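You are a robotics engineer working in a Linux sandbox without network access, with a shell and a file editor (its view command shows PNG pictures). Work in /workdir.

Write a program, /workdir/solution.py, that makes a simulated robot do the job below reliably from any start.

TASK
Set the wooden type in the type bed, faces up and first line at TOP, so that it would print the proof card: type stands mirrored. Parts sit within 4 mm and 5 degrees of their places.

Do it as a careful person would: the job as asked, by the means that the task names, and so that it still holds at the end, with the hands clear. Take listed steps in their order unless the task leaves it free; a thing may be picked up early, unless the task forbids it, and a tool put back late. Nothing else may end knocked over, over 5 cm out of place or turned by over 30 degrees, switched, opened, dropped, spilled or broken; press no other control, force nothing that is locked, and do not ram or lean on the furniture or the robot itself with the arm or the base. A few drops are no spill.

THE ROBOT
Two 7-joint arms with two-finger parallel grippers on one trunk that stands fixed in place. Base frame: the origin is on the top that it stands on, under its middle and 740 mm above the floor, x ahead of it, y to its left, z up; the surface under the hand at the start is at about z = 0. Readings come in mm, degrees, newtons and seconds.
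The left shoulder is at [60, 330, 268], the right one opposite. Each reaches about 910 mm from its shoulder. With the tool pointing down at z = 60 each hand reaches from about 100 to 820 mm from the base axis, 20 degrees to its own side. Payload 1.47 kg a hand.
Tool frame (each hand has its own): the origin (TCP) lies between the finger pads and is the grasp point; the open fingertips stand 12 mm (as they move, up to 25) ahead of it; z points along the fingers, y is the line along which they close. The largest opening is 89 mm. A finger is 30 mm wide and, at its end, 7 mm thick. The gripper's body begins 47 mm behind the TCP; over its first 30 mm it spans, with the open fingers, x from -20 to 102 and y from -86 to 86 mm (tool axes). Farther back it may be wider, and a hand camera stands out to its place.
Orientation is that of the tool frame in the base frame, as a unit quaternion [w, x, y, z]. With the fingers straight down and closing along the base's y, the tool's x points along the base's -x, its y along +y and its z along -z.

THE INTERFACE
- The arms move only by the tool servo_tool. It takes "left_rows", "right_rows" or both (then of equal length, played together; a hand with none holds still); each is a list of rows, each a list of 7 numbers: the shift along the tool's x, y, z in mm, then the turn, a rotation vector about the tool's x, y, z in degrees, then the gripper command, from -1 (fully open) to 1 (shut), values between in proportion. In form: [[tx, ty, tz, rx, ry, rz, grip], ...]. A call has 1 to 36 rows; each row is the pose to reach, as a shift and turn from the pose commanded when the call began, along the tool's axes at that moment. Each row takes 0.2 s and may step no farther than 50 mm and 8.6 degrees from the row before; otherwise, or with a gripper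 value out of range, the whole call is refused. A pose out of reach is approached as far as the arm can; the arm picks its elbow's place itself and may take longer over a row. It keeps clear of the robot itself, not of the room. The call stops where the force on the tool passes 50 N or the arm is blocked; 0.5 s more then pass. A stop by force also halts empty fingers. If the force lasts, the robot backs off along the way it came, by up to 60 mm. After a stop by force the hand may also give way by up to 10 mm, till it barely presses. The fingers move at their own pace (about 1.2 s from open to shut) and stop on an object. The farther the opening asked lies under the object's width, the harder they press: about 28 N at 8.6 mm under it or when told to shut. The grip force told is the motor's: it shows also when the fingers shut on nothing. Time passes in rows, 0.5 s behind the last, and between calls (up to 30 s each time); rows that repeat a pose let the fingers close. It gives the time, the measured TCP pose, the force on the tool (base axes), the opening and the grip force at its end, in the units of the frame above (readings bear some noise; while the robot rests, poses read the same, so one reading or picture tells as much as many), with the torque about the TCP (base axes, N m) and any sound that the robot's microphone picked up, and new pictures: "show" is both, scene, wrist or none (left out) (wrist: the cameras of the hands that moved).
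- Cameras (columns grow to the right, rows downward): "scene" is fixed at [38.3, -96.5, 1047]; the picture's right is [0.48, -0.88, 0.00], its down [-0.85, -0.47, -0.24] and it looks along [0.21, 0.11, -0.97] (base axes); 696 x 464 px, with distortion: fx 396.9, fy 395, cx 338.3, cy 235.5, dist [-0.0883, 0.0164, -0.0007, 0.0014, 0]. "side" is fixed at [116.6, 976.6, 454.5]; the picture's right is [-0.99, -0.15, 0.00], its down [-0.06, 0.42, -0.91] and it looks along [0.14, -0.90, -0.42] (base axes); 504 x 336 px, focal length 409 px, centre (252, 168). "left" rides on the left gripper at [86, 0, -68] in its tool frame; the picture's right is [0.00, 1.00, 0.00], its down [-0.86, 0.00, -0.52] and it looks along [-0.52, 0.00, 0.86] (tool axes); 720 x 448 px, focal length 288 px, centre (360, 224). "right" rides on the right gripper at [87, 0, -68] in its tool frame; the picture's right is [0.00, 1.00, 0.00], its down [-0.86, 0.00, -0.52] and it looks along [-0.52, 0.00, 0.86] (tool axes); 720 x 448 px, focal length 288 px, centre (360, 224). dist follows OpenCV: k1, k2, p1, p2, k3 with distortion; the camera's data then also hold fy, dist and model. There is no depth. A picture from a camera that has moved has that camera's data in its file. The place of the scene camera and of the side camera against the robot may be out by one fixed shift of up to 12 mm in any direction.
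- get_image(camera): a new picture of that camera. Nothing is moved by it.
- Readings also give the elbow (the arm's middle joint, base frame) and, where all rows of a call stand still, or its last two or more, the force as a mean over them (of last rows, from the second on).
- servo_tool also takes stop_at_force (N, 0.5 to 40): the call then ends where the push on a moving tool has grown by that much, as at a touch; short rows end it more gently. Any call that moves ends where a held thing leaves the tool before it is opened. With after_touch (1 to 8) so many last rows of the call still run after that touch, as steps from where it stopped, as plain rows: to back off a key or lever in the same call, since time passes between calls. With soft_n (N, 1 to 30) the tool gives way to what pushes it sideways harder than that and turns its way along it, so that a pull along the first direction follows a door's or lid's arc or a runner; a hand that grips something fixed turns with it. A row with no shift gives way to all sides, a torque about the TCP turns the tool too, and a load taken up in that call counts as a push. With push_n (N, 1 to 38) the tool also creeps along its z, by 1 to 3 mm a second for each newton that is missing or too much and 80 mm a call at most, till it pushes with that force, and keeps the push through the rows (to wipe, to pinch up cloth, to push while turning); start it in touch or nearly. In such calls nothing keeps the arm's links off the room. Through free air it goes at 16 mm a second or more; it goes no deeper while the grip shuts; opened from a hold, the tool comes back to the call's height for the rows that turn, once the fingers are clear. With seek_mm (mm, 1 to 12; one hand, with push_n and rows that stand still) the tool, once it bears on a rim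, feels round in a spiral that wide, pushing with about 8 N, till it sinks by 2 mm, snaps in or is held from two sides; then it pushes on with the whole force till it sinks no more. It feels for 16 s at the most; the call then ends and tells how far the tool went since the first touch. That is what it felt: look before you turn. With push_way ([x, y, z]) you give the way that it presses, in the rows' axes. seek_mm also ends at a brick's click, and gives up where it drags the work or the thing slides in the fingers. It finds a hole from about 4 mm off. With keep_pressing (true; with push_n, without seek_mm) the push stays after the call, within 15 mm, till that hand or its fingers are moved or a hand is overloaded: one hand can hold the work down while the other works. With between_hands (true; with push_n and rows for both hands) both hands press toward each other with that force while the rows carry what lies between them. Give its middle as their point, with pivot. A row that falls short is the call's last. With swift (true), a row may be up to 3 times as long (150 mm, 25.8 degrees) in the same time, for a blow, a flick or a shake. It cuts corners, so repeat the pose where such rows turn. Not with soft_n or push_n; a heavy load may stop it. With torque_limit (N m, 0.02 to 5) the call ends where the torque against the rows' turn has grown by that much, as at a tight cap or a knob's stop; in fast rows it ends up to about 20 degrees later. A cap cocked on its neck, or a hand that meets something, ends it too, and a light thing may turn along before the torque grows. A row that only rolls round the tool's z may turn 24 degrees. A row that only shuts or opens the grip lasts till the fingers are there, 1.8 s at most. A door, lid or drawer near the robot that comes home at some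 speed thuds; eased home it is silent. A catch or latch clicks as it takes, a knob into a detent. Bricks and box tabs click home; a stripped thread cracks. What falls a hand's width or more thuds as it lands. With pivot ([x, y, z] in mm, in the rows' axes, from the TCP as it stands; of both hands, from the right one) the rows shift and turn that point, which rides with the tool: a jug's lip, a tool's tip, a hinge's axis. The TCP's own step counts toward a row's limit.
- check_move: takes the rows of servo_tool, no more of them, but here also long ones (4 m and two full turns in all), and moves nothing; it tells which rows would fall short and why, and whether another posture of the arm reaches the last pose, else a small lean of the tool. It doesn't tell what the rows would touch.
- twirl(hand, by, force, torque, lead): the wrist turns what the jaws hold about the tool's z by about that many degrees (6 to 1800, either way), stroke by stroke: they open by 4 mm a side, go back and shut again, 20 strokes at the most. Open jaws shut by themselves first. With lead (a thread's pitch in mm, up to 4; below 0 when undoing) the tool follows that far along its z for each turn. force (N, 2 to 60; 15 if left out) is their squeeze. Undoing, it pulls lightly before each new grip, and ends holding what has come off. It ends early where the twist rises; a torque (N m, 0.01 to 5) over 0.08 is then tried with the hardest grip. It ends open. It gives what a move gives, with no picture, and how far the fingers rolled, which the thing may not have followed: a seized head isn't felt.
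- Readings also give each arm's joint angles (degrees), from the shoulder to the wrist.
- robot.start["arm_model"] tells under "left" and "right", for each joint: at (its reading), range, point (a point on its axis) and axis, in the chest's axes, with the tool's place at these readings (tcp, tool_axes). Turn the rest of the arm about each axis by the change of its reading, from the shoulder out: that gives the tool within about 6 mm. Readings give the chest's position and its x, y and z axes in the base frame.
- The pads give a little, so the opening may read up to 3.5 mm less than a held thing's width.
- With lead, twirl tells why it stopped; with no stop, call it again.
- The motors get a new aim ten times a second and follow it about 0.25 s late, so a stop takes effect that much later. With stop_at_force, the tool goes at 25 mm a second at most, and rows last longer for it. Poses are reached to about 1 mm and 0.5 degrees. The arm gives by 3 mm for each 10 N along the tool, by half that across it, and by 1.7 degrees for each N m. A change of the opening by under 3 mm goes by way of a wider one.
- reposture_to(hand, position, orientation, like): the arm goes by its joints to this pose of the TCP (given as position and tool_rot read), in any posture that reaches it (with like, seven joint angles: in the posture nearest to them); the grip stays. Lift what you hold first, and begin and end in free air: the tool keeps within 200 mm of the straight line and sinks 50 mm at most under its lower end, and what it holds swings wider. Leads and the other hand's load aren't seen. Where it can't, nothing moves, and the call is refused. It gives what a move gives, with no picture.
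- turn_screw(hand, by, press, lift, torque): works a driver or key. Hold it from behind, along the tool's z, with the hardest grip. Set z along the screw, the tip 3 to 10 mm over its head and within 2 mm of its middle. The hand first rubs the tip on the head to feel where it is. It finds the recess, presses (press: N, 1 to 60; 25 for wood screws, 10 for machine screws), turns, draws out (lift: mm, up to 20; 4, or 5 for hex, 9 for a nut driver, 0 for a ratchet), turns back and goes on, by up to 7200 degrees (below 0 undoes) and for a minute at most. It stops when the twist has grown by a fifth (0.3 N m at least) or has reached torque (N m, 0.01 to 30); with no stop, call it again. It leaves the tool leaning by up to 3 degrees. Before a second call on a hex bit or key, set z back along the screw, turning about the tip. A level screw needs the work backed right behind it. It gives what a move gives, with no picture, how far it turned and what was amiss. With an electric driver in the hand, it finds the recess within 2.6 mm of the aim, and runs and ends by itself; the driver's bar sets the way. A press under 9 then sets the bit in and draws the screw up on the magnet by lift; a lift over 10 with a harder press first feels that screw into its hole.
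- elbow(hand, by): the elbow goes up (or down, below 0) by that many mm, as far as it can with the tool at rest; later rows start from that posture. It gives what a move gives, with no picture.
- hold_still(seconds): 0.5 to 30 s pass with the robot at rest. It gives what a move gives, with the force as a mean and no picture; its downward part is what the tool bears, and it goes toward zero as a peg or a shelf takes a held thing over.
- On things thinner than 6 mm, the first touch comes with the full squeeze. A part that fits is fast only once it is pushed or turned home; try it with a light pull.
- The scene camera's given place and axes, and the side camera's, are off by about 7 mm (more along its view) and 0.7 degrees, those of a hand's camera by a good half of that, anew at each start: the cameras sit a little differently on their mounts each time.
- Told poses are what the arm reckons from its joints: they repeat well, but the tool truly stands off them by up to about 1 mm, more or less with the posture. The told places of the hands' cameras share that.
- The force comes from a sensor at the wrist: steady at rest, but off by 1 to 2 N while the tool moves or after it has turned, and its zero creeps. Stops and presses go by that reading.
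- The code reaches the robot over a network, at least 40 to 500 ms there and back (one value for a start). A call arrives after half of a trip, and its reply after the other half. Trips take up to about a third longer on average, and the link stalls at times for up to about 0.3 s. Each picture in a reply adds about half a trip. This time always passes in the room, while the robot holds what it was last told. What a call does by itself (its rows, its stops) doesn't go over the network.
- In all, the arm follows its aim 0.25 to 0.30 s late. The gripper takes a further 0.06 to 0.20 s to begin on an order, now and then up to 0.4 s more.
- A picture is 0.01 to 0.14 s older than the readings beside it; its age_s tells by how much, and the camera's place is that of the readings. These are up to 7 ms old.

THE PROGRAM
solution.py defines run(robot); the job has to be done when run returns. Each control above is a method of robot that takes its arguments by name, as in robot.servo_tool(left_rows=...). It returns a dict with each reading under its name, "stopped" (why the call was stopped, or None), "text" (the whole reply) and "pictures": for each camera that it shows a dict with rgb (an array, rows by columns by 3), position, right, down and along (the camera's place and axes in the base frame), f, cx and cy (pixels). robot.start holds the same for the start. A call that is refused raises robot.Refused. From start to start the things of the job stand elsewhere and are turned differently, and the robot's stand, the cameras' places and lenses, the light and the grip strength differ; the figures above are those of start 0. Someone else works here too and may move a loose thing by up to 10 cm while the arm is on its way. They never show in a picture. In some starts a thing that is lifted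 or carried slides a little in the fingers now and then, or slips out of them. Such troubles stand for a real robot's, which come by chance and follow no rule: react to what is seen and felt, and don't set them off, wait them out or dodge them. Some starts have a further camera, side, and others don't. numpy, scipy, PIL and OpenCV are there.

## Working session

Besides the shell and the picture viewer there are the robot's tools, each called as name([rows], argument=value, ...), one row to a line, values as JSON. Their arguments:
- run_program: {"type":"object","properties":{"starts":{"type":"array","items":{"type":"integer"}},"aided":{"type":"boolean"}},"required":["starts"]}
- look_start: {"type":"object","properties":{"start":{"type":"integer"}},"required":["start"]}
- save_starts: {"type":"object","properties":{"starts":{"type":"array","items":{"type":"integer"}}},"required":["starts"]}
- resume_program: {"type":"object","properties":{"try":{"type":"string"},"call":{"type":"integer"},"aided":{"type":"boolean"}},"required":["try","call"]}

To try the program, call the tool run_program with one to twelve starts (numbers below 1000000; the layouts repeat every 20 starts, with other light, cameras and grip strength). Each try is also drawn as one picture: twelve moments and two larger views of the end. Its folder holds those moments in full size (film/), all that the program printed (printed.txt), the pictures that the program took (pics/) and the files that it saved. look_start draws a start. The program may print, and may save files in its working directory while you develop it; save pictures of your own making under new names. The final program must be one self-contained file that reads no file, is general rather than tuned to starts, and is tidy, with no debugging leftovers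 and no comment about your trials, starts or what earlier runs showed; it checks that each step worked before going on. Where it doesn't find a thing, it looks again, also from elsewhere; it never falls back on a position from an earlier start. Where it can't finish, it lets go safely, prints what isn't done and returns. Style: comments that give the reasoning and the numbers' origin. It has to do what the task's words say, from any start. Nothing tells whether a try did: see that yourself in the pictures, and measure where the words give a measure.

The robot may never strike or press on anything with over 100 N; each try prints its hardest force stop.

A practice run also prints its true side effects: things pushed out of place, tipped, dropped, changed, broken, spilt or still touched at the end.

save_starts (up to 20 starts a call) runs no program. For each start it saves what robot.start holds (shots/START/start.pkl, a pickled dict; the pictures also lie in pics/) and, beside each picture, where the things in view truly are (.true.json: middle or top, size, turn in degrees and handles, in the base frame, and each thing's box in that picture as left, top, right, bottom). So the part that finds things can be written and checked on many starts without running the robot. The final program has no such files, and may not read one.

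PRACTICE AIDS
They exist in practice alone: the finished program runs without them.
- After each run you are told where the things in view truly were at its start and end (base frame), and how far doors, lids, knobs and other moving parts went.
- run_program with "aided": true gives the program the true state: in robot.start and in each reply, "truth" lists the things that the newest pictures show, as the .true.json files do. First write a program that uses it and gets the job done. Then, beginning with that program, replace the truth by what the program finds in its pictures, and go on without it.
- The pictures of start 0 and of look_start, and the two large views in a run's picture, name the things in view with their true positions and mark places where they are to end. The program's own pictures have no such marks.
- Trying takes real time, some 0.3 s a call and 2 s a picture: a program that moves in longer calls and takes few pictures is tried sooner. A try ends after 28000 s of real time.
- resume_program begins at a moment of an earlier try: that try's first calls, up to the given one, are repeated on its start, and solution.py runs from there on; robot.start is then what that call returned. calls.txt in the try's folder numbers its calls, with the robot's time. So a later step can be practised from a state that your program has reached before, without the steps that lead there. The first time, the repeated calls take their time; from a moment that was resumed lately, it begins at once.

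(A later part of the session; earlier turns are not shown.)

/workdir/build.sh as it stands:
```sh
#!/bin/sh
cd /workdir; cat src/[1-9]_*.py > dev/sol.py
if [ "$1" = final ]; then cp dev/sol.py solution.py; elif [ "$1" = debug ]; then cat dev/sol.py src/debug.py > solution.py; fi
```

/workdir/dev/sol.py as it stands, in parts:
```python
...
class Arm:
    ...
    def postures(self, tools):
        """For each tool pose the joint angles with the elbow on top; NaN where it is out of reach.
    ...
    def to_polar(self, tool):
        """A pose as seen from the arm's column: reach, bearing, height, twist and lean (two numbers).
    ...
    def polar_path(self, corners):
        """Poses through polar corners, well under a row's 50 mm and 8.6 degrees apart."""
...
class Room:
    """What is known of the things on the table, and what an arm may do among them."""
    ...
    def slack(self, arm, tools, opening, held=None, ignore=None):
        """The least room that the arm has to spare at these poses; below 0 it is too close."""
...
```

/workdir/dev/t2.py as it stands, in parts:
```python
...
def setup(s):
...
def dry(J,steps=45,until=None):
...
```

```bash
cd /workdir; cat src/4_job.py
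```

```text
# ----------------------------------------------------------------- planning

HOVER = 42.0            # over a grip: the block then shows ahead of the fingertips
# How far the fingertips go past a block's middle.  At LEVEL they stay 2 mm over the
# rim when the block is home; at SHALLOW they pass over the rim beside a block on the table.
DEEP, LEVEL, SHALLOW = 6.0, 1.6, -4.0


class Place:
    """Where one letter belongs.  It is pushed along the line toward push (-1, 1, or 0 for the last one)."""

    def __init__(self, sort, line, x, push):
        self.sort, self.line, self.push = sort, line, push
        self.pose = Pose.flat(x, LINE_Y[line], FLOOR_Z + BODY / 2)


def lay_out(line, text):
    """A line's places from left to right.  Type stands mirrored, so the text runs from right to left.

    Blocks are packed toward both ends, which leaves all of the spare room to
    the last one.  That is the widest, so that the fingers fit between its neighbours.
    """
    sorts = text[::-1]
    widths = np.array([WIDTH[sort] for sort in sorts])
    push = np.sign(np.arange(len(sorts)) - widths.argmax())
    middles = widths.cumsum() - widths / 2 - widths.sum() / 2 + push * SLOT_SPARE / 2
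    return [Place(sort, line, x, int(way)) for sort, x, way in zip(sorts, middles, push)]


def lean_in(sort, middle, way, play, rim):
    """A block's poses for entering a gap, first against the wall that lies this way from its middle.

    The gap is wider than the block by play, and its walls end at the height rim.
    The leading lower edge dips 4 mm into the gap, 2.5 mm from its wall, while the
    other edge stays 2.4 mm over the rim; that allows for errors of about 2 mm.
    """
    half = abs(way) @ half_size(sort)
    slant = np.degrees(np.arcsin(6.4 / (2 * half)))

    def edge_at(past_wall, over_rim, tilt):
        edge = middle * (1, 1, 0) + way * (half + play / 2 + past_wall) + Z * (rim + over_rim)
        return Pose(from_rotvec(np.cross(Z, way) * tilt), edge) @ Pose(p=Z * BODY / 2 - way * half)

    # Aiming 1 mm past the wall makes sure of touching it, with about 3 N.
    return [edge_at(-2.5, 3, slant), edge_at(-2.5, -4, slant), edge_at(0.4, -4, slant),
            edge_at(1, -4.5, 0), edge_at(-play / 2, -6, 0)]


class Grip:
    """A way to take a block: the pads on the two sides across one of its axes.

    shift is the fingers' offset along the pads, and play their distance from it while open.
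    """

    def __init__(self, arm, block, axis, flip, pitch=0.0, depth=LEVEL, shift=0.0, play=6.0):
        self.arm, self.block = arm, block
        middle, half = block.box
        self.width = 2 * half[axis]
        self.opening = self.width + 2 * play
        y = flip * middle.R[:, axis]
        x = unit(np.cross(Z, y))
        z = np.cross(x, y)
        R = np.c_[x, y, z] @ turn(1, -pitch)
        # A pitched finger leads with a corner, which is kept at the depth and near the block's middle.
        tips = middle.p + z * (depth - FINGER_HALF_WIDTH * abs(np.sin(np.radians(pitch)))) + x * (shift - pitch / 6)
        self.tool = Pose(R, tips - R[:, 2] * tip_ahead(self.width))
        self.hover = self.tool.shifted(-z * HOVER)
        self.held = Block(block.sort, self.tool.inv @ block.pose)
        self.place = None       # where it is to be set, or
        self.up = None          # the block's own direction that is to point up on the table
        self.allow = 0.0        # the least slack that it was planned with


class Room:
    """What is known of the things on the table, and what an arm may do among them."""

    def __init__(self, arms):
        self.arms = arms
        self.card = self.bed = None
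        self.lines, self.places = (), []
        self.blocks = []
        self.bad_grips, self.bad_spots = [], []     # what was tried in vain

    # ---- what the pictures show

    def hidden(self, view, point, but=None):
        """Whether the robot, the card or a block stands between the camera and a point."""
        sight = np.linspace(point, view.pose.p + 45 * unit(point - view.pose.p), 120)
        if ball_gap(np.c_[sight, np.zeros(len(sight))], np.vstack([MAST] + [arm.balls() for arm in self.arms])) < 3:
            return True
        boxes = view.fingers + [block.box for block in self.blocks if block is not but]
        return card_distance(self.card, sight).min() < 10 or any(box_hides(*b, view.pose.p, point) for b in boxes)

    def looks_at_bed(self, view):
        return view.pose.p[2] < 300 and over_bed(self.bed, view.on_level(view.centre, 0)[0], 10)

    def sight_bed(self, view):
        """The bed's pose as the arm reckons here: its told pose is out by up to 1 mm, with the posture."""
        if not self.looks_at_bed(view):
            return self.bed
        hidden = view.fingers + [(block.pose, block.half + 2.5) for block in self.blocks]
        local = view.pose.inv @ self.bed
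        parts = [(view, bed_relief(self.lines), hidden), (view, BedOutline(), hidden)]
        x = fit_edges(parts, lambda x: [local @ Pose.step(x)] * 2, (1.5, 1.5, 0.7, 0.1, 0.1, 0.4), (6, 4, 2, 2))
        return self.bed @ Pose.step(x)

    def in_slot(self, block):
        local = self.bed.inv @ block.pose
        return abs(local.p[1] - LINE_Y).min() < 3 and abs(wrap(4 * local.yaw)) < 4 * 4

    def observe(self, view):
        """Bring the list of blocks up to date with a picture, and give those that it showed."""
        correction = self.bed @ self.sight_bed(view).inv
        seen = []
        for block in find_blocks(view, self.card, self.bed):
            if over_bed(self.bed, block.pose.p):
                # Type is measured against the bed's own edges.  What is askew there can't be standing flat.
                block.pose = correction @ block.pose
                if not (self.looks_at_bed(view) and block.grain < 1.3 and self.in_slot(block)):
                    continue
            seen.append(block)
        unseen = [old for old in self.blocks if not any(old.overlaps(new) for new in seen)]
        for new in seen:
            rivals = [old for old in self.blocks if old not in seen and old.overlaps(new)]
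            if all(new.grain < max(1.3 * old.grain, 1.0) for old in rivals):
                self.blocks = [block for block in self.blocks if block not in rivals] + [new]
        for old in unseen:
            uv = view.project(old.pose.p + Z * 4 + grid(5, 5, 2.5))
            bare = view.inside(uv).all() and np.median(sample(view.share(WARM), uv)) < 0.04
            # One too many of a sort means that a block is seen where somebody has moved it to.
            moved = self.surplus(old.sort) > 0 and not over_bed(self.bed, old.pose.p) and any(
                new.sort == old.sort and norm(new.pose.p - old.pose.p) < 120 for new in seen)
            if moved or bare and view.grain(old.pose.p) < max(1.5, old.grain) and not self.hidden(view, old.pose.p, old):
                self.blocks.remove(old)
        return seen

    def strays(self, view):
        """Points where a picture shows wood or ink that belongs to nothing known, the largest patch first."""
        mask = (sum(view.stuff) > 0.5).astype(np.uint8)
        corners = np.array(list(product((1, -1), repeat=3)))
        for block in self.blocks:
            middle, half = block.box
            local = view.pose.inv(middle(corners * (half + 2.5 * min(view.grain(middle.p), 3))))
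            if local[:, 2].min() > 10:
                cv2.fillConvexPoly(mask, cv2.convexHull(view.pixels(local).round().astype(np.int32)), 0)
        _, _, stats, centres = cv2.connectedComponentsWithStats(cv2.morphologyEx(mask, cv2.MORPH_OPEN, np.ones((3, 3))))
        found = []
        for pixels, centre in zip(stats[1:, 4], centres[1:]):
            point = view.on_level(centre, RIM_Z)[0]
            area = pixels * (view.pose.inv(point)[2] / view.focal[0]) ** 2
            reach = min(norm((point - arm.shoulder)[:2]) for arm in self.arms)
            # A block shows 300 to 2200 square mm, less if it lies on others.
            if 100 < area < 6000 and 70 < reach < 680 and point[0] > -20 and view.grain(point) < 4:
                if card_distance(self.card, np.linspace(view.pose.p, point, 200)).min() > 5:
                    found.append((area, point))
        return [point for _, point in sorted(found, key=lambda f: -f[0])]

    # ---- the state of the forme

    def surplus(self, sort):
        known = self.blocks + [arm.held for arm in self.arms if arm.held]
        return sum(block.sort == sort for block in known) - ''.join(self.lines).count(sort)

    def missing(self):
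        return [sort for sort in WIDTH for _ in range(-self.surplus(sort))]

    def offset(self, block, place):
        """A block's shift from a place in the bed's axes, and its turn from upright."""
        local = self.bed.inv @ block.pose
        angle = place.pose.gap(local)[1]
        if block.sort in 'HI':      # these are the same upside down
            angle = min(angle, place.pose.gap(local @ Pose.flat(0, 0, yaw=180))[1])
        return local.p - place.pose.p, angle

    def block_at(self, place):
        """The block that stands in the slot about at a place; the next one will push it up."""
        for block in self.blocks:
            if block.sort == place.sort:
                shift, angle = self.offset(block, place)
                if angle < 5 and (abs(shift) < (8, 3.5, 3.5)).all():
                    return block
        return None

    def line_state(self, line):
        """A line's set blocks, its places that can be filled next, and the ends of the gap in it."""
        places, half = self.places[line], slot_length(self.lines[line]) / 2
        done, ready, gap, inner = [], [], [-half, half], {}
        for end, push in enumerate((-1, 1)):
            for place in [p for p in places[::-push] if p.push == push]:
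                block = self.block_at(place)
                if not block:
                    ready.append(place)
                    break
                done.append(block)
                inner[end] = block, place
                gap[end] = self.bed.inv(block.pose.p)[0] - push * block.half[0]
        last = next(place for place in places if not place.push)
        if ready:
            return done, ready, gap
        if self.block_at(last):
            return done + [self.block_at(last)], [], gap
        if gap[1] - gap[0] > WIDTH[last.sort] - 0.5:
            return done, [last], gap
        # The gap is too short, so the neighbour that is more out of place has to be set again.
        block, place = max(inner.values(), key=lambda pair: abs(self.offset(*pair)[0][0]))
        return [b for b in done if b is not block], [place], gap

    def state(self):
        """The blocks that are still loose, and the places that can be filled next."""
        states = [self.line_state(line) for line in range(len(self.lines))]
        done = [block for state in states for block in state[0]]
        return [block for block in self.blocks if block not in done], [p for state in states for p in state[1]]

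    # ---- room to move

    def slack(self, arm, tools, opening, held=None, ignore=None):
        """The least room that the arm has to spare at these poses; below 0 it is too close."""
        R, p = np.array([t.R for t in tools]), np.array([t.p for t in tools])
        balls = hand_balls(round(opening))
        if held:
            corners = np.array(list(product((-1, 0, 1), (-1, 0, 1), (-1, 1)))) * (held.box[1] - 3)
            balls = np.vstack([balls, np.c_[held.box[0](corners), np.full(len(corners), 5)]])
        hand = carry(balls, R, p)
        # The fingertips are known to a millimetre, the hand's bulkier parts to a few.
        reach = hand[..., 3] + np.where(balls[:, 3] < 8, 0.8, 4)
        boxes = [block.box for block in self.blocks if block is not ignore and norm(block.pose.p - p).min() < 200]
        if self.bed:
            boxes.append(bed_box(self.bed))
        gaps = [(hand[..., 2] - reach).min()] + [(box_distance(*box, hand[..., :3]) - reach).min() for box in boxes]
        if min(gaps) < -5:
            return min(gaps)
        joints = arm.postures(tools)
        if not ((joints > JOINT_RANGES[:, 0]) & (joints < JOINT_RANGES[:, 1])).all():
            return -99.0
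        if len(tools) > 1 and abs(np.diff(joints[:, 6])).max() > 180:
            return -99.0
        links = arm.link_balls(joints)
        wrist = np.concatenate([links[6], links[5]], 1)
        outer = np.concatenate([hand, wrist], 1)
        whole = np.concatenate([outer, links[4]], 1)
        other = next(a for a in self.arms if a is not arm)
        gaps += [ball_gap(outer, links[0]) - 10, ball_gap(outer, links[2]) - 10, ball_gap(whole, MAST) - 10,
                 ball_gap(whole[:, whole[0, :, 3] > 6], other.balls()) - 20, (wrist[..., 2] - wrist[..., 3]).min() - 60]
        if self.card:       # its place is known to about 8 mm
            gaps.append((card_distance(self.card, whole[..., :3]) - whole[..., 3]).min() - 12)
        return min(gaps)

    def route(self, arm, start, goal, opening, held=None, allow=0.0):
        """A clear path between two poses, as low and direct as may be, or None."""
        if self.slack(arm, [goal], opening, held) < allow - 1:
            return None
        a, b = arm.to_polar(start), arm.to_polar(goal)
        # An arm that already stands too close to something may still leave.
        allow = min(allow, max(self.slack(arm, [start], opening, held), -10)) - 1
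        for rise, swerve in product((0, 20, 45, 120, 270), (False, True)):
            over_a, over_b = a.copy(), b.copy()
            over_a[2] = over_b[2] = max(a[2], b[2], min(a[2], b[2]) + rise)
            out_a, out_b = over_a.copy(), over_b.copy()
            if swerve:      # turn in the open ring between the robot's own body and the card
                for corner in (out_a, out_b):
                    corner[0] = np.clip(corner[0], 280, 380)
                    corner[1] = arm.side * max(arm.side * corner[1], -55)
            path = arm.polar_path([a, over_a, out_a, out_b, over_b, b])
            if self.slack(arm, path, opening, held) >= allow:
                return path
        return None

    # ---- grips

    def can_grip(self, grip, allow):
        if any(arm is grip.arm and max(tool.gap(grip.tool)) < 6 for arm, tool in self.bad_grips):
            return False
        way_down = [grip.hover] + between(grip.hover, grip.tool, 15)
        # Shut 4 mm a side past the block's width, the pads would show a neighbour that they catch too.
        return (self.slack(grip.arm, way_down, grip.opening, ignore=grip.block) > allow
                and self.slack(grip.arm, [grip.tool], grip.width - 8, ignore=grip.block) > allow)

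    def setting_grips(self, arm, block, place):
        """Grips from which a block can go straight into its place."""
        # The fingers are wider than some blocks, and mustn't stand out over the neighbour.
        beside = self.places[place.line][0 if place.push < 0 else -1] is not place
        shift = max(FINGER_HALF_WIDTH + 2.5 - block.half[0], 0) * place.push * beside
        grips = []
        for (depth, play), flip in product(((LEVEL, 6), (LEVEL, 3.5), (SHALLOW, 5)), (1, -1)):
            grip = Grip(arm, block, 1, flip, 0, depth, shift * flip, play)
            grip.place = place
            home = self.bed @ place.pose @ grip.held.pose.inv
            twists = arm.postures([grip.tool, home])[:, 6]
            # Tilting the block into the slot takes a few more degrees of the wrist.
            if abs(twists[1]) < 156 and not np.isnan(twists[0]):
                grips.append(((-depth, -play, abs(twists[0] - twists[1])), grip))
        return [grip for _, grip in sorted(grips, key=lambda g: g[0])]

    def fetching_grips(self, arm, block):
        """Grips to bring a block to open table, first those that turn its face upward, then those that lean least.

        Taken with the hand leaning one way and put down with it leaning the
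        other, a block makes a quarter turn.  Toward its camera the hand can
        lean by 40 degrees, away from it by 63.
        """
        rising = block.pose.R[2]
        sides = list(np.vstack([np.eye(3), -np.eye(3)]))
        top = max(sides, key=lambda side: rising @ side)
        ways = []
        for up, axis, flip, pitch in product(sides, (1, 0, 2), (1, -1), (0, 12, -12, 22, -22, 30, -30, 37, -37, -45, -53)):
            if (up is top or up[2] > top[2]) and not up[axis] and abs(rising[axis]) < 0.65:
                x, _, z = Grip(arm, block, axis, flip, pitch).held.pose.R @ up
                last_pitch = heading((-z, -x))
                if -63 < last_pitch < 40:
                    lean = max(pitch, last_pitch, -0.8 * pitch, -0.8 * last_pitch)
                    ways.append(((-up[2], round(lean)), up, axis, flip, pitch))
        for _, up, axis, flip, pitch in sorted(ways, key=lambda way: way[0]):
            for shift, depth, play in product((0, 9, -9) if over_bed(self.bed, block.pose.p) else (0,),
                                              (DEEP, LEVEL, SHALLOW) if abs(pitch) < 15 else (DEEP, LEVEL), (6, 3.5)):
                grip = Grip(arm, block, axis, flip, pitch, depth, shift, play)
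                grip.up = up
                yield grip

    def free_spot(self, arm, start, held, up):
        """A tool pose that stands the held block on open table near the bed, with its side up on top."""
        spots = self.bed(grid(300, 240, 20)).reshape(-1, 3)
        reach = norm((spots - arm.shoulder)[:, :2])
        taken = [block.pose.p for block in self.blocks] + self.bad_spots
        # Room for open fingers all round, and for the whole hand beside the card and the robot.
        room = np.min([box_distance(*bed_box(self.bed), spots) - 50, card_distance(self.card, spots) - 110,
                       -self.card.inv(spots)[:, 1], 320 - norm(spots - self.bed.p), norm(spots) - 210,
                       reach - 250, 520 - reach]
                      + [norm((spots - other.shoulder)[:, :2]) - 200 for other in self.arms]
                      + [norm((spots - point)[:, :2]) - 75 for point in taken], axis=0)
        level = from_rotvec(turn_onto(start.R @ held.pose.R @ up, Z)) @ start.R
        level = turn(2, -heading(start.p - arm.shoulder)) @ level
        # A block that is left on its side should face away from the arm, which can then turn it up.
        face = level @ held.pose.R[:, 2]
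        twists = sorted((0, 40, -40, 80, -80, 120, -120, 160, -160), key=lambda a: -round((turn(2, a) @ face)[0], 1))
        middle, half = held.box
        cost = norm(spots - start.p) - 4 * room.clip(max=15) - 30 * room.clip(max=0)
        for spot in spots[[k for k in cost.argsort()[:40:4] if room[k] > -20]]:
            for twist in twists:
                R = turn(2, heading(spot - arm.shoulder) + twist) @ level
                tool = Pose(R, spot + Z * (half @ abs(up)) - R @ middle.p)
                if self.slack(arm, [tool.shifted(Z * HOVER), tool], 2 * half @ abs(middle.R[1]) + 12) > 0:
                    return tool
        return None

    def choose(self, arms, blocks, active):
        """The next grip on one of these loose blocks, or None.

        What has fallen over or lies in the bed comes first.  Then a block that
        can be set straight away, else one that has to be brought into the open.
        """
        loose, ready = self.state()
        astray = [block for block in loose if not block.face_up or over_bed(self.bed, block.pose.p)]
        wanted = [block for block in loose if any(place.sort == block.sort for place in ready)]
        in_the_way = [block for block in loose if any(0 < norm(block.pose.p - b.pose.p) < 55 for b in wanted + astray)]

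        def reach(arm, block):
            return norm((block.pose.p - arm.shoulder)[:2])

        def effort(pair):
            arm, block = pair
            return norm(block.pose.p - arm.aim.p) + 600 * (arm is not active) + 15 * max(reach(*pair) - 520, 0)

        def grips(pairs):
            for (arm, block), place in product(pairs, ready):
                covered = any(box_distance(*b.box, self.bed(place.pose.p)) < 30 for b in astray if b is not block)
                if block.sort == place.sort and block.face_up and not covered:
                    yield from self.setting_grips(arm, block, place)
            for arm, block in pairs:
                yield from self.fetching_grips(arm, block)

        # Brushing a loose neighbour by a hair does no harm, if there is no better way.
        for group, allow in ((astray, 0), (astray, -2), (wanted, 0), (wanted, -2), (in_the_way, 0), (astray + wanted, -4)):
            pairs = sorted(product(arms, [block for block in blocks if block in group]), key=effort)
            for far in (False, True):
                for grip in grips([pair for pair in pairs if (reach(*pair) > 620) == far]):
                    if self.can_grip(grip, allow):
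                        if grip.place or self.free_spot(grip.arm, grip.hover, grip.held, grip.up):
                            grip.allow = allow
                            return grip
        return None
```

```bash
cd /workdir; cat src/5_job.py
```

```text
# ------------------------------------------------------------------ the job

CARRY_Z = 38.0          # of a carried block's foot: 9 mm over the type in the bed
PARK = (300.0, 78.0, 290.0)     # reach, bearing to the arm's own side, height: out of the scene camera's way


class Unfinished(Exception):
    """The job can't be taken further."""


def named(text):
    return text.replace('*', '(heart)')


class Compositor:
    def __init__(self, robot):
        self.robot = robot
        readings = dict(robot.start)
        self.arms = [Arm(robot, name, readings) for name in ('left', 'right')]
        self.room = Room(self.arms)
        self.scene_mount = Pose()
        self.active = None          # the arm that is out over the table
        self.examined = None        # the block that has just been measured from all sides

    # ---- getting about

    def travel(self, arm, goal, then=(), allow=0.0):
        """Take an arm to a pose by a clear way, if it can also go on through the poses in then."""
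        if self.active not in (None, arm):
            self.park(self.active)
        path = self.room.route(arm, arm.aim, goal, max(arm.width, arm.opening), arm.held, allow)
        if not path or not arm.can_follow(path + list(then)):
            return False
        self.active = arm
        if not arm.follow(path):
            return False
        arm.raise_elbow()
        return True

    def park(self, arm):
        reach, bearing, height = PARK
        goal = arm.from_polar(reach, arm.side * bearing, height)
        self.active = arm
        if not self.travel(arm, goal):
            # Above the card nothing but the robot is in the way, and it keeps clear of itself.
            here = arm.to_polar(arm.aim)
            up = np.array([np.clip(here[0], 250, 600), here[1], max(here[2], 330), *here[3:]])
            arm.follow(arm.polar_path([here, up, arm.to_polar(goal)]))
        if not arm.held and arm.opening < FULL_OPENING:
            arm.set_opening(FULL_OPENING)
        arm.straighten()
        self.active = None

    def clear_the_view(self):
        """Park both arms before anything is known, passing over the tallest thing, the card."""
        for arm in sorted(self.arms, key=lambda a: -a.side * a.aim.p[1]):
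            arm.rise_to(CARD_HEIGHT + 80, 30)
            self.park(arm)

    # ---- looking

    def scene_view(self):
        if self.active:
            self.park(self.active)
        return View(self.robot.get_image(camera='scene')['pictures']['scene'], self.scene_mount)

    def look_down(self, arm, point, height, yaw=None, pitch=-8):
        """A picture from straight over a point, or None.  The camera looks back toward the fingers by 31 degrees."""
        R = pointing_down(heading(point - arm.shoulder) if yaw is None else yaw, pitch)
        tool = Pose(R, point * (1, 1, 0) + Z * height - R @ HAND_CAMERA)
        arm.opening = FULL_OPENING
        return arm.picture() if self.travel(arm, tool) else None

    def sweep(self, arm, stations):
        """Pictures from over points given as reach and bearing toward the arm's own side."""
        points = (arm.from_polar(reach, arm.side * bearing, 0).p for reach, bearing in stations)
        return filter(None, (self.look_down(arm, point, 330) for point in points))

    def bed_views(self, arm):
        """Pictures of the whole bed: along its lines from both ends, then from other sides."""
        for angle in (-90, 90, -45, 45, 0):
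            yaw = self.room.bed.yaw + 90 + arm.side * angle
            view = self.look_down(arm, self.room.bed.p + turn(2, yaw) @ X * 30, 190, yaw, -20)
            if view:
                yield view

    def read_proof(self, scene):
        def views():
            yield scene
            # A hand camera behind the fingers, tipped up to look ahead.
            for y, arm in product((40, -90, 170), self.arms):
                if self.travel(arm, Pose(pointing_down(180 + 10 * arm.side, 30), (320, arm.side * y, 290))):
                    yield arm.picture()

        room = self.room
        found = next(filter(None, map(read_card, views())), None)
        if not found:
            raise Unfinished("the proof card can't be read")
        room.card, room.lines = found
        room.places = [lay_out(line, text) for line, text in enumerate(room.lines)]
        print('The proof reads:', named(' / '.join(room.lines)))

    def locate_bed(self, scene):
        """Find the bed to within 2 cm; gives its pose in the scene camera, if that shows it."""
        def look(view):
            return find_bed(view, self.room.lines, Pose.flat(350, 0), 400, range(0, 360, 4))

        by_scene = look(scene)
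        by_hand = (look(view) for arm in self.arms for view in self.sweep(arm, [(520, -45), (450, -15)]))
        self.room.bed = by_scene or next(filter(None, by_hand), None)
        if not self.room.bed:
            raise Unfinished("the type bed can't be found")
        return by_scene

    def calibrate(self, arm):
        """Measure the bed's place and the camera's mount together, from two sides of the bed."""
        bed, lines = self.room.bed, self.room.lines
        parts = []
        for view in self.bed_views(arm):
            found = find_bed(view, lines, bed, 45, np.r_[-8:9:2, 172:189:2])
            if found:
                bed = found
                parts.append((view, bed_relief(lines), view.fingers))
            if len(parts) == 2:
                break
        else:
            raise Unfinished(f"the {arm.name} hand's camera doesn't find the type bed")
        # The mount is out by about 4 mm and 0.4 degrees.
        x = fit_edges(parts, lambda x: [(view.told @ Pose.step(x)).inv @ bed @ Pose.flat(x[6], x[7], 0, x[8])
                                        for view, *_ in parts],
                      (4, 4, 4, 0.4, 0.4, 0.4, 10, 10, 3), (24, 16, 8, 4, 3, 2))
        arm.mount = Pose.step(x)
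        self.room.bed = bed @ Pose.flat(x[6], x[7], 0, x[8])

    def take_stock(self, scene):
        """Note where the scene camera shows the loose things, the card too."""
        card, lines = read_card(scene) or (None, None)
        if lines == self.room.lines:
            self.room.card = card
        self.room.observe(scene)

    def survey(self):
        self.clear_the_view()
        scene = self.scene_view()
        self.read_proof(scene)
        by_scene = self.locate_bed(scene)
        for arm in sorted(self.arms, key=lambda a: a is not self.active):
            views = list(self.sweep(arm, [(380, 60), (480, 5), (380, -50)]))
            self.calibrate(arm)
            for view in views:
                view.pose = view.told @ arm.mount
                self.room.observe(view)
        if by_scene:
            # The scene camera is out by up to 20 mm on the table; the bed shows by how much.
            self.scene_mount = Pose(p=(self.room.bed.p - by_scene.p) @ scene.told.R)
            scene.pose = scene.told @ self.scene_mount
            self.take_stock(scene)

    def examine(self, point):
        """Measure whatever block lies at a point, and however it lies, from three sides."""
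        room = self.room
        arm = min(self.arms, key=lambda a: abs(norm((point - a.shoulder)[:2]) - 380) + 150 * (a is not self.active))
        arm.opening = FULL_OPENING
        views = []
        for twist in (-110, 0, 110, 55, -55, -150, 150):
            R = pointing_down(heading(point - arm.shoulder) + twist)
            tools = (Pose(R, point * (1, 1, 0) + R[:, 0] * back + Z * z) for back, z in ((25, 115), (70, 150), (110, 230)))
            if len(views) < 3 and any(self.travel(arm, tool) for tool in tools):
                views.append(arm.picture())
        for view in views:
            room.observe(view)
            view.pose = room.bed @ room.sight_bed(view).inv @ view.pose
        # A tilted block can pass for a flat one in a single picture, so that isn't gone by.
        for block in room.state()[0]:
            if norm((block.pose.p - point)[:2]) < 20:
                room.blocks.remove(block)
        if len(views) < 2 or not room.missing():
            return
        for radius in (65, 42):
            evidence = [Evidence(view, point, radius, room.bed, room.lines, room.blocks) for view in views]
            _, block = max((fit_fallen(evidence, sort, point, (radius - 35) / 2) for sort in set(room.missing())),
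                           key=lambda fit: fit[0])
            point = block.pose.p
        if block.score > 0.3:       # about 0.85 on the table, and half that on other blocks
            self.examined = block.settled()
            room.blocks.append(self.examined)

    def search(self):
        """Look for missing blocks: under the hand, with the scene camera, then all over; True if one turns up."""
        def views():
            arm = self.active
            if arm:
                yield self.look_down(arm, arm.aim.p + 110 * unit((arm.aim.p - arm.shoulder) * (1, 1, 0)), 270)
            yield self.scene_view()
            for arm in self.arms:
                yield from self.sweep(arm, [(360, 110), (420, 55), (620, 10), (420, 0), (560, -35), (380, -60)])
            yield from self.bed_views(arm)

        room = self.room
        count, tried = len(room.missing()), []
        for block in room.state()[0]:
            block.grain = max(block.grain, 1.4)     # one may have been misread; any fair view now corrects that
        for view in filter(None, views()):
            room.observe(view)
            for point in room.strays(view)[:3]:
                if len(room.missing()) >= count and all(norm(point - other) > 30 for other in tried):
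                    tried.append(point)
                    self.examine(point)
            if len(room.missing()) < count:
                return True
        return False

    def proofread(self):
        """Read the bed afresh, forgetting what was put there."""
        room = self.room
        for number, view in zip(range(2), self.bed_views(self.active or self.arms[0])):
            if number == 0:
                room.blocks = [block for block in room.blocks if not over_bed(room.bed, block.pose.p)]
            room.observe(view)
            if not room.missing():
                break

    def sight_held(self, arm, view):
        """Measure how the block sits in the fingers; False if it isn't recognised there.

        The pads leave it free to slide along them and to turn about their normal.
        """
        held = arm.held
        spread = (3, 0.5, 3, 0.3, 3, 0.4)
        best = fit_block(view, held.sort, arm.tool @ held.pose, spread, (6, 3, 2, 1.5))
        if best.score < 0.92:
            best = max([best] + [fit_block(view, held.sort, arm.tool @ held.pose @ Pose.step([x, 0, z, 0, pitch, 0]),
                                           np.multiply(spread, (2, 1, 2, 1, 3, 1)), (8, 6, 3, 2, 1.5))
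                                 for x, z, pitch in product((-9, 0, 9), (0, -6), (-15, 0, 15))], key=lambda b: b.score)
        if best.score < 0.85:
            return False
        # Light and shade change its seeming distance by up to 2 mm, so that much isn't believed.
        pose, ray = arm.tool.inv @ best.pose, unit(held.pose.p - HAND_CAMERA)
        arm.held = Block(held.sort, pose.shifted(ray * np.clip((held.pose.p - pose.p) @ ray, -2, 2)), score=best.score)
        return True

    # ---- handling

    def approach(self, grip):
        """Go over a block and look at it, since it may have been moved; gives the grip as it is then, or None."""
        arm, room = grip.arm, self.room
        for _ in range(3):
            if arm is self.active and arm.opening > grip.opening + 15:
                arm.set_opening(grip.opening)
            arm.opening = grip.opening
            if not self.travel(arm, grip.hover, [grip.tool], grip.allow):
                if arm.width > grip.opening + 1:
                    arm.set_opening(grip.opening)
                    continue
                break
            if grip.block is self.examined:
                return grip
            old = grip.block
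            if not any(old.overlaps(new) for new in room.observe(arm.picture())):
                if old in room.blocks:      # something is there, but not as it was
                    self.examine(old.pose.p)
                return None
            grip = room.choose([arm], [block for block in room.state()[0] if old.overlaps(block)], arm)
            if not grip or max(arm.aim.gap(grip.hover)) < 10:
                return grip
        room.bad_grips.append((arm, grip.tool))
        return None

    def take(self, grip):
        """Grip a block from the hover over it and lift it; False if it isn't then in the fingers."""
        arm, room = grip.arm, self.room
        self.examined = None
        if abs(arm.width - grip.opening) > 2:
            arm.set_opening(grip.opening)
        way_down = between(arm.aim, grip.hover, 5, 4) + between(grip.hover, grip.tool, 5) + [grip.tool]
        if arm.follow(way_down, stop_at_force=6):
            arm.set_opening(0)
            # A block that is caught askew only comes square to the pads as it is lifted.
            if grip.width - 4 < arm.width < grip.width + 7:
                room.blocks.remove(grip.block)
                off = (arm.tool.inv @ grip.block.pose).p - grip.held.pose.p
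                arm.held = Block(grip.block.sort, grip.held.pose.shifted(off * (1, 0, 1)))
                arm.go(grip.hover, mm=6 if over_bed(room.bed, grip.block.pose.p, 30) else 14)
                return self.still_held(arm)
            arm.set_opening(grip.opening)
        arm.go(grip.hover, mm=10)
        room.bad_grips.append((arm, grip.tool))
        self.examine(grip.block.pose.p)
        return False

    def still_held(self, arm):
        """Whether the fingers still stand as wide as the block; if not they are drawn up clear of it."""
        middle, half = arm.held.box
        if arm.width > 2 * half @ abs(middle.R[1]) - 6:
            return True
        print(f'The {named(arm.held.sort)} has slipped out of the fingers.')
        arm.held = None
        arm.rise_to(90)
        return False

    def release(self, arm, play, ground):
        """Open, note where the block was left, and rise."""
        block = Block(arm.held.sort, arm.tool @ arm.held.pose, grain=1.0).settled(ground)
        arm.set_opening(arm.width + 2 * play)
        arm.held = None
        self.room.blocks.append(block)
        arm.rise_to(arm.aim.p[2] + HOVER)
        return block

    def put_down(self, arm, up):
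        """Stand the held block on open table, feeling for it; a touch that comes too soon is something else."""
        for _ in range(6):
            tool = self.room.free_spot(arm, arm.aim, arm.held, up)
            if not tool:
                break
            hover, near = tool.shifted(Z * HOVER), tool.shifted(Z * 6)
            if self.travel(arm, hover, [tool]) and self.still_held(arm):
                arm.follow(between(hover, near, 5) + between(near, tool.shifted(Z * -5), 1.4), stop_at_force=3.5)
                if arm.tool.p[2] < tool.p[2] + 11 and self.still_held(arm):
                    self.release(arm, 6, 0.0)
                    return
                arm.rise_to(hover.p[2])
            if not (arm.held and self.still_held(arm)):
                return
            self.room.bad_spots.append(tool(arm.held.pose.p))
        raise Unfinished('there is no way to a free spot on the table')

    def enter(self, arm, tools):
        """Go through the poses of lean_in by feel; True if the block is then between the walls."""
        low, dipped, touching, upright, sunk = tools
        if not arm.follow(between(arm.aim, low, 4, 2.5) + between(low, dipped, 1.2) + [dipped], stop_at_force=7):
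            return False
        path = (between(dipped, touching, 1.2) + [touching] + between(touching, upright, 2, 1.8)
                + between(upright, sunk, 1.2) + [sunk])
        # On a rim it would stay 6 mm higher and press with 15 N.
        return arm.follow(path, stop_at_force=10) and arm.tool.p[2] < sunk.p[2] + 3.5

    def put_in(self, arm, place, bed, attempt):
        """Put the held block in from over its place, in the bed as just seen; True if it stands on the floor."""
        room = self.room
        _, ready, gap = room.line_state(place.line)
        if place not in ready:
            return False
        spare = gap[1] - gap[0] - WIDTH[place.sort]
        # It goes in 4 mm short of its neighbour and is then pushed up to it.
        middle = np.array([np.mean(gap) + place.push * max(spare / 2 - 4, 0), LINE_Y[place.line], 0])
        gaps = [(Y, SLOT_WIDTH - DEPTH, RIM_Z)]
        if not place.push:      # the last block of a line first has to get between its neighbours
            gaps.insert(0, (X, spare, FLOOR_Z + BODY))
        for way, play, rim in gaps:
            ways = [[bed @ pose @ arm.held.pose.inv for pose in lean_in(place.sort, middle, way * side, play, rim)]
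                    for side in ((-1, 1), (1, -1))[attempt % 2]]
            clear = [tools for tools in ways if room.slack(arm, [room.bed @ bed.inv @ t for t in tools], arm.width) > -2]
            if not clear or not self.enter(arm, clear[0]):
                return False
        home = bed @ place.pose @ arm.held.pose.inv
        if place.push:
            arm.go(home.shifted(Z * 2 + bed.R[:, 0] * 2 * place.push), mm=1.2, stop_at_force=5)
        arm.go(arm.aim.shifted(Z * (home.p[2] - 2 - arm.aim.p[2])), mm=1, stop_at_force=5)
        return arm.tool.p[2] < home.p[2] + 4

    def set_block(self, arm, place):
        """Carry the held block to its place and set it; True if it is then seen to stand there."""
        room = self.room
        for attempt in range(3):
            gap = room.line_state(place.line)[2]
            x = np.mean(gap) + place.push * ((gap[1] - gap[0] - WIDTH[place.sort]) / 2 - 4)
            over = room.bed @ Pose.flat(x, LINE_Y[place.line], CARRY_Z + BODY / 2) @ arm.held.pose.inv
            if self.travel(arm, over):
                view = arm.picture()
                if self.sight_held(arm, view):
                    bed = room.sight_bed(view)
                    room.observe(view)
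                    if self.put_in(arm, place, bed, attempt) and self.still_held(arm):
                        block = self.release(arm, 3.5, FLOOR_Z)
                        room.observe(arm.picture())
                        if block in room.blocks:
                            room.blocks.remove(block)       # not seen there, so it counts as missing
                        return room.block_at(place) is not None
                arm.rise_to(over.p[2] + 2, 6)
            if not (arm.held and self.still_held(arm)):
                return False
        self.put_down(arm, Z)
        self.proofread()
        return False

    def compose(self):
        room = self.room
        absent, proofed, fresh_starts = [], False, 2
        # A block takes a step or two, a fallen one half a dozen.
        for _ in range(6 * len(''.join(room.lines))):
            while room.missing() not in ([], absent):
                if not self.search():
                    absent = room.missing()
            loose, ready = room.state()
            if not ready:
                if proofed:
                    return
                self.proofread()
                proofed = True
                continue
            grip = room.choose(self.arms, loose, self.active)
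            if not grip:
                if not fresh_starts:
                    raise Unfinished("the blocks that are needed next can't be found or reached")
                # Something that is believed may be wrong, so all loose things are looked for anew.
                fresh_starts, absent, room.bad_grips, room.bad_spots = fresh_starts - 1, [], [], []
                scene = self.scene_view()
                room.blocks = [block for block in room.blocks if block not in loose]
                self.take_stock(scene)
            elif self.active not in (None, grip.arm):
                self.take_stock(self.scene_view())
            elif not grip.block.face_up and grip.block is not self.examined:
                self.examine(grip.block.pose.p)
            elif (grip := self.approach(grip)) and self.take(grip):
                proofed = False
                if grip.place:
                    self.set_block(grip.arm, grip.place)
                else:
                    self.put_down(grip.arm, grip.up)
        raise Unfinished('too many steps went wrong')

    def withdraw(self):
        """Lower what is still held till it touches, let go, and take the hands away."""
        for arm in self.arms:
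            if arm.held:
                arm.go(arm.aim.shifted(Z * (20 - arm.aim.p[2])), mm=3, stop_at_force=4)
                self.release(arm, 4, 0.0)
        if self.active:
            self.park(self.active)


def run(robot):
    job = Compositor(robot)
    try:
        job.survey()
        job.compose()
        print('All lines are set and proofread.')
    except (Unfinished, robot.Refused) as why:
        unset = [f'{named(place.sort)} in line {place.line + 1}' for line in job.room.places for place in line[::-1]
                 if not job.room.block_at(place)]
        print(f'Not finished: {why}. Not set:', ', '.join(unset) or 'anything')
    finally:
        job.withdraw()
```

```bash
cd /workdir; cat dev/t2.py; cat dev/common.py; cat dev/ed.py; cat dev/lg.py; cat dev/tr.sh dev/sm.sh; ls runs; df -h /workdir | tail -1
```

```text
# offline dry run of the planner on true layouts
from common import load,truth
import pickle,time,sys
from sol import *
np.set_printoptions(suppress=True,precision=0,linewidth=170)
def srt(t): return '*' if 'heart' in t['name'] else t['name'].split()[1].upper()
beds=pickle.load(open('beds.pkl','rb'))
class Fake:
    class Refused(Exception):pass
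def setup(s):
    d=load(s);T=truth(s);tc=[t for t in T if 'card' in t['name']][0]
    r=Fake();r.start=d;J=Compositor(r);R=J.room
    R.card=Pose.flat(*tc['centre'][:2],0,tc['yaw'])@Pose(p=-81.5*Y)
    b=beds[s];R.bed=Pose.flat(b[0],b[1],0,b[3] if b[3]<0 else b[3]-180)
    R.lines=('CRAFT','WITH*','HEART');R.places=[lay_out(i,t) for i,t in enumerate(R.lines)]
    R.blocks=[Block(srt(t),Pose.flat(*t['centre'][:2],BODY/2,t['yaw']),1) for t in T if 'block' in t['name']]
    for a in J.arms: park(a)
    return J
def put(a,t,w=49):
    a.aim=t;q=Rotation.from_matrix(t.R).as_quat();a.readings.update({a.name+'_position':t.p,a.name+'_tool_rot':[q[3],*q[:3]],a.name+'_width':w,a.name+'_joint angles':a.postures([t])[0]*a.signs})
def park(a): put(a,a.from_polar(PARK[0],a.side*PARK[1],PARK[2]))
FAILS=[]
def dry(J,steps=45,until=None):
    out=[];ok=True;R=J.room
    while R.state()[1] and len(out)<steps and not (until and until()):
        g=R.choose(J.arms,R.state()[0],J.active)
        if not g: out.append('STUCK '+str([(b.sort,b.pose.p) for b in R.state()[0]][-3:]));return False,out
        a=g.arm
        if J.active not in (None,a): park(J.active);J.active=None;continue
        J.active=a
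        r1=R.route(a,a.aim,g.hover,g.opening,None,g.allow)
        if not r1: FAILS.append((a.name,a.to_polar(a.aim),a.to_polar(g.hover)))
        R.blocks.remove(g.block)
        if g.place: t=R.bed@g.place.pose@g.held.pose.inv;h=t.shifted(Z*32)
        else: t=R.free_spot(a,g.hover,g.held,g.up);h=t.shifted(Z*HOVER)
        r2=R.route(a,g.hover,h,g.width,g.held)
        if not r2: FAILS.append((a.name,a.to_polar(g.hover),a.to_polar(h)))
        for r in (r1,r2):
            if r:
                for u,v in zip(r,r[1:]):
                    d,an=u.gap(v); assert d<49 and an<8.5,(d,an)
        R.blocks.append(Block(g.block.sort,t@g.held.pose,1));put(a,h)
        ln=lambda t:np.degrees(np.arccos(min(1,-t.R[2,2])))
        out.append(a.name[0]+g.block.sort+('' if g.place else f'({ln(g.tool):.0f}>{ln(t):.0f}{"dsu"[int(g.up[2])+1]})')+(f'[{g.allow}]' if g.allow else '')+('' if r1 else '!R1')+('' if r2 else '!R2')+(f'^{max(t.p[2] for t in r2):.0f}' if r2 and max(t.p[2] for t in r2)>110 else '')+('~' if g.opening-g.width<11 else ''))
        ok&=bool(r1 and r2)
    return ok,out
if __name__=='__main__':
  for s in range(20):
    t=time.time();ok,out=dry(setup(s));print(s,f'{time.time()-t:.0f}s',len(out),' '.join(o for o in out if len(o)>2))
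  for f in FAILS: print(f)
import numpy as np, cv2, pickle, json, glob
def load(s): return pickle.load(open(f'/workdir/shots/{s}/start.pkl','rb'))
def truth(s):
    T={}
    for f in sorted(glob.glob(f'/workdir/shots/{s}/pics/*.true.json')):
        for t in json.load(open(f))['things']:
            T[(t['name'],tuple(t['centre']))]=t
    return list(T.values())
def project(p,P):
    P=np.asarray(P,float)-np.asarray(p['position'])
    x=P@np.asarray(p['right']);y=P@np.asarray(p['down']);z=P@np.asarray(p['along'])
    x=x/z;y=y/z
    if 'dist' in p:
        k1,k2,p1,p2,k3=p['dist'];r2=x*x+y*y
        k=1+k1*r2+k2*r2**2+k3*r2**3
        x,y=x*k+2*p1*x*y+p2*(r2+2*x*x),y*k+p1*(r2+2*y*y)+2*p2*x*y
    return np.stack([p['f']*x+p['cx'],p.get('fy',p['f'])*y+p['cy']],-1)
def ortho(p,c,half,z,res):
    n=int(2*half/res)
    g=(np.arange(n)-(n-1)/2)*res
    X=c[0]-g[:,None]+0*g[None,:];Y=c[1]-g[None,:]+0*g[:,None]
    uv=project(p,np.stack([X,Y,0*X+z],-1)).astype(np.float32)-0.5
    return cv2.remap(p['rgb'],uv[...,0],uv[...,1],cv2.INTER_CUBIC)
def sub(f,a,b):
    f='/workdir/src/'+{'1':'1_things.py','2':'2_vision.py','3':'3_arm.py','4':'4_job.py','5':'5_job.py','d':'debug.py'}.get(f,f)
    s=open(f).read(); assert s.count(a)==1,(f,s.count(a),a); open(f,'w').write(s.replace(a,b))
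import pickle,glob,cv2,numpy as np
from sol import *
np.set_printoptions(suppress=True,precision=2,linewidth=190)
def log(run):
    f=glob.glob(f'/workdir/runs/{run}*/log.pkl'); assert len(f)==1,f
    return {e['n']:e for e in pickle.load(open(f[0],'rb'))}
def P(t): return t and Pose(*t)
def view(e):
    p=dict(e['pic']);p['rgb']=cv2.imdecode(p['png'],1)[...,::-1].copy()
    return View(p,P(e['mounts'].get(e['cam'])) or Pose())
def sheet(imgs,name='/workdir/out/s.png',cols=2,scale=1.0):
    imgs=[cv2.resize(np.ascontiguousarray(i),None,fx=scale,fy=scale,interpolation=cv2.INTER_AREA if scale<1 else cv2.INTER_CUBIC) for i in imgs]
    h=max(i.shape[0] for i in imgs);w=max(i.shape[1] for i in imgs);rows=-(-len(imgs)//cols)
    S=np.zeros((h*rows,w*cols,3),np.uint8)
    for k,i in enumerate(imgs): S[k//cols*h:k//cols*h+i.shape[0],k%cols*w:k%cols*w+i.shape[1]]=i
    cv2.imwrite(name,S[...,::-1])
def tool(e,h=None):
    h=h or e['cam'];w,*xyz=e['state'][h+'_tool_rot'];return Pose(Rotation.from_quat([*xyz,w]).as_matrix(),e['state'][h+'_position'])
def overlay(v,blocks,centre,half=90,k=4,colors=((0,255,0),(0,255,255),(255,255,0))):
    c=np.round(v.project(centre)).astype(int);lo=c-half
    im=cv2.warpAffine(v.raw,np.array([[k,0,-(lo[0]-0.5)*k-0.5],[0,k,-(lo[1]-0.5)*k-0.5]],float),(2*half*k,2*half*k),flags=cv2.INTER_CUBIC)
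    f=lambda P:np.round((((v.project(P)-lo+0.5)*k-0.5)*16).clip(-1e5,1e5)).astype(np.int32)
    for i,(s,p) in enumerate(blocks):
        col=colors[i%len(colors)]
        for r in rings(s): cv2.polylines(im,[f(p(np.c_[r,np.full(len(r),BODY/2+RELIEF)]))],True,col,1,cv2.LINE_AA,4)
        h=half_size(s);R=rectangle(-h[0],h[0],-h[1],h[1])
        for z in (1,-1): cv2.polylines(im,[f(p(np.c_[R,np.full(4,z*h[2])]))],True,col,1,cv2.LINE_AA,4)
        for r in R: cv2.polylines(im,[f(p(np.array([[*r,h[2]],[*r,-h[2]]])))],False,col,1,cv2.LINE_AA,4)
    return im
if __name__=='__main__':
    import sys
    L=log(sys.argv[1]);ns=[int(a) for a in sys.argv[2:]]
    ims=[cv2.putText(view(L[n]).raw.copy(),f'#{n}',(5,20),0,0.7,(255,255,0),2) for n in ns]
    sheet(ims,cols=min(len(ns),2 if len(ns)<5 else 3),scale=1 if len(ns)<3 else 0.8 if len(ns)<5 else 0.6)
#!/bin/sh
# tr.sh run from to : compact trace between call numbers
awk -v a=$2 -v b=$3 '/^   #[0-9]+/{n=substr($1,2)+0} n>=a&&n<=b' /workdir/runs/$1*/trace.txt | grep -v '^left_\|ELBOW\|^$' | sed -e 's/ q=\[[^]]*\]//; s/servo //; s/  */ /g; s/, /,/g; s/STOP stopped in row/STOP/; s/the force on the tool changed by as much.*/force/; s/ \[0\.[0-9]s\]//; s/ 10\.5\]/]/g; s/(right hand)//; s/(left hand)//; s/ z\[[- ]*0\. [- ]*0\. -1\.\]//' | cut -c1-${4:-170}
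#!/bin/sh
# one-line story of a run
for f in /workdir/runs/$1*/trace.txt; do echo "== $f"
awk '/^   #[0-9]+/{n=substr($1,2)} 
/^set_block/{split($0,a,/[(,)\/ ]+/); printf "%s:%s%s%s ", n, substr(a[2],1,1), a[3], ($0~/= True/?"":"!FAIL")}
/^put_down/{printf "%s:put ", n} /^take.*= False/{printf "%s:TAKEFAIL ", n} /^search/{printf "%s:SEARCH ", n} /^examine/{printf "%s:EXAM ", n} /^proofread/{printf "%s:proof ", n}
/CHECK/{c++; if(c<6) printf "%s:chk ", n} /REFUSED/{printf "%s:REF ", n} /STOP/&&!/changed by as much/{printf "%s:STOP ", n} END{print "| calls", n, "chk", c+0}' $f; done
002_start16
003_start16
004_start16
005_start16
006_start16
007_start16
008_start0
008_start1
008_start4
008_start7
/dev/vda        252G  2.0G   80G   3% /
```

```bash
cd /workdir; ./build.sh; cd dev; cat > t6.py <<'E'
from t2 import *
import sol
orig=Room.route
def dbg(self,arm,start,goal,opening,held=None,allow=0.0):
    r=orig(self,arm,start,goal,opening,held,allow)
    if not r:
        a,b=arm.to_polar(start),arm.to_polar(goal)
        print('FAIL',arm.name,a,b,'goal slack',self.slack(arm,[goal],opening,held),allow,'q',arm.postures([start,goal]))
        for rise in (0,45,120,270):
            u=b.copy();u[2]+=rise
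            p=arm.polar_path([b,u])
            print('  up',rise,self.slack(arm,p,opening,held))
        u=b.copy();u[2]=max(a[2],b[2])
        p=arm.polar_path([a,u]); print('  ',[round(self.slack(arm,[t],opening,held)) for t in p])
        p=arm.polar_path([u,b]); print('  ',[round(self.slack(arm,[t],opening,held)) for t in p])
    return r
Room.route=dbg
for s in (1,12):
    ok,out=dry(setup(s));print(s,out)
E
python t6.py
```

```text
FAIL right [300. -78. 290.   0.  -0.  -0.] [ 485.   79.   76. -135.    0.   -0.] goal slack 8.187807919510405 0 q [[-78. -35.   0. 138.   0.  77.   0.]
 [ 79.  16.   0. 124.  -1.  40. 135.]]
  up 0 8.187807919510448
  up 45 -1.6438609797720574
  up 120 -0.8905063477240276
  up 270 -1.6983477535038816
   [158, 166, 174, 178, 182, 183, 184, 185, 187, 188, 189, 190, 191, 193, 194, 195, 196, 196, 197, 199, 200, 200, 201, 200, 188, 182, 180, 183, 193, 207, 209, 191, 159, 126, 94, 63, 34, 5, 5]
   [-1, -2, -2, -2, -1, 8, 8]
1 ['l*', 'lH', 'lT', 'lF', 'lC', 'lH', 'lR', 'lA', 'rE!R1', 'rT(22>22u)', 'rT', 'rI', 'rT(12>12u)', 'rT', 'lR(12>12u)', 'lR', 'lA', 'lW(22>22u)', 'lW']
FAIL right [420.  68.  76.   4.   0.  -0.] [ 209.   45.   72. -137.    0.   -0.] goal slack -99.0 0.0 q [[ 68.   5.   0. 139.  -2.  36.  -3.]
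 [ 45. -41.   0. 179.  -2.  42. 138.]]
  up 0 -99.0
  up 45 -99.0
  up 120 51.2
  up 270 54.95
   [39, 39, 33, 27, 25, 25, 25, 25, 25, 25, 25, 25, 25, 25, 25, 25, 25, 25, 25, 25, -99, -99, -99]
   [-99, -99]
FAIL left [300.  78. 290.   0.  -0.   0.] [ 464.  -87.   76. -121.    0.   -0.] goal slack 15.603757347901677 0 q [[ 78. -35.   0. 138.   0.  77.   0.]
 [-86.  12.   0. 129.   2.  39. 120.]]
  up 0 15.603757347901706
  up 45 6.818579142331217
  up 120 -22.761884415298226
  up 270 -32.88085462833182
   [158, 166, 172, 176, 179, 183, 184, 184, 185, 186, 187, 188, 190, 191, 192, 193, 194, 195, 196, 197, 187, 184, 177, 163, 156, 156, 161, 175, 173, 143, 117, 93, 75, 63, 31, 3, -9, -33, -33]
   [-24, -23, -20, -3, 7, 16, 16]
12 ['rT', 'rF', 'rH(0>0u)', 'rH!R2', 'lE!R1', 'lC(12>12u)', 'lC', 'lR', 'rA', 'rT(30>30u)', 'rT', 'rR', 'rA(0>0u)', 'rA', 'l*(30>30u)', 'l*', 'rH(12>12u)', 'rH', 'lT(12>12u)', 'lT', 'rI', 'lW']
```

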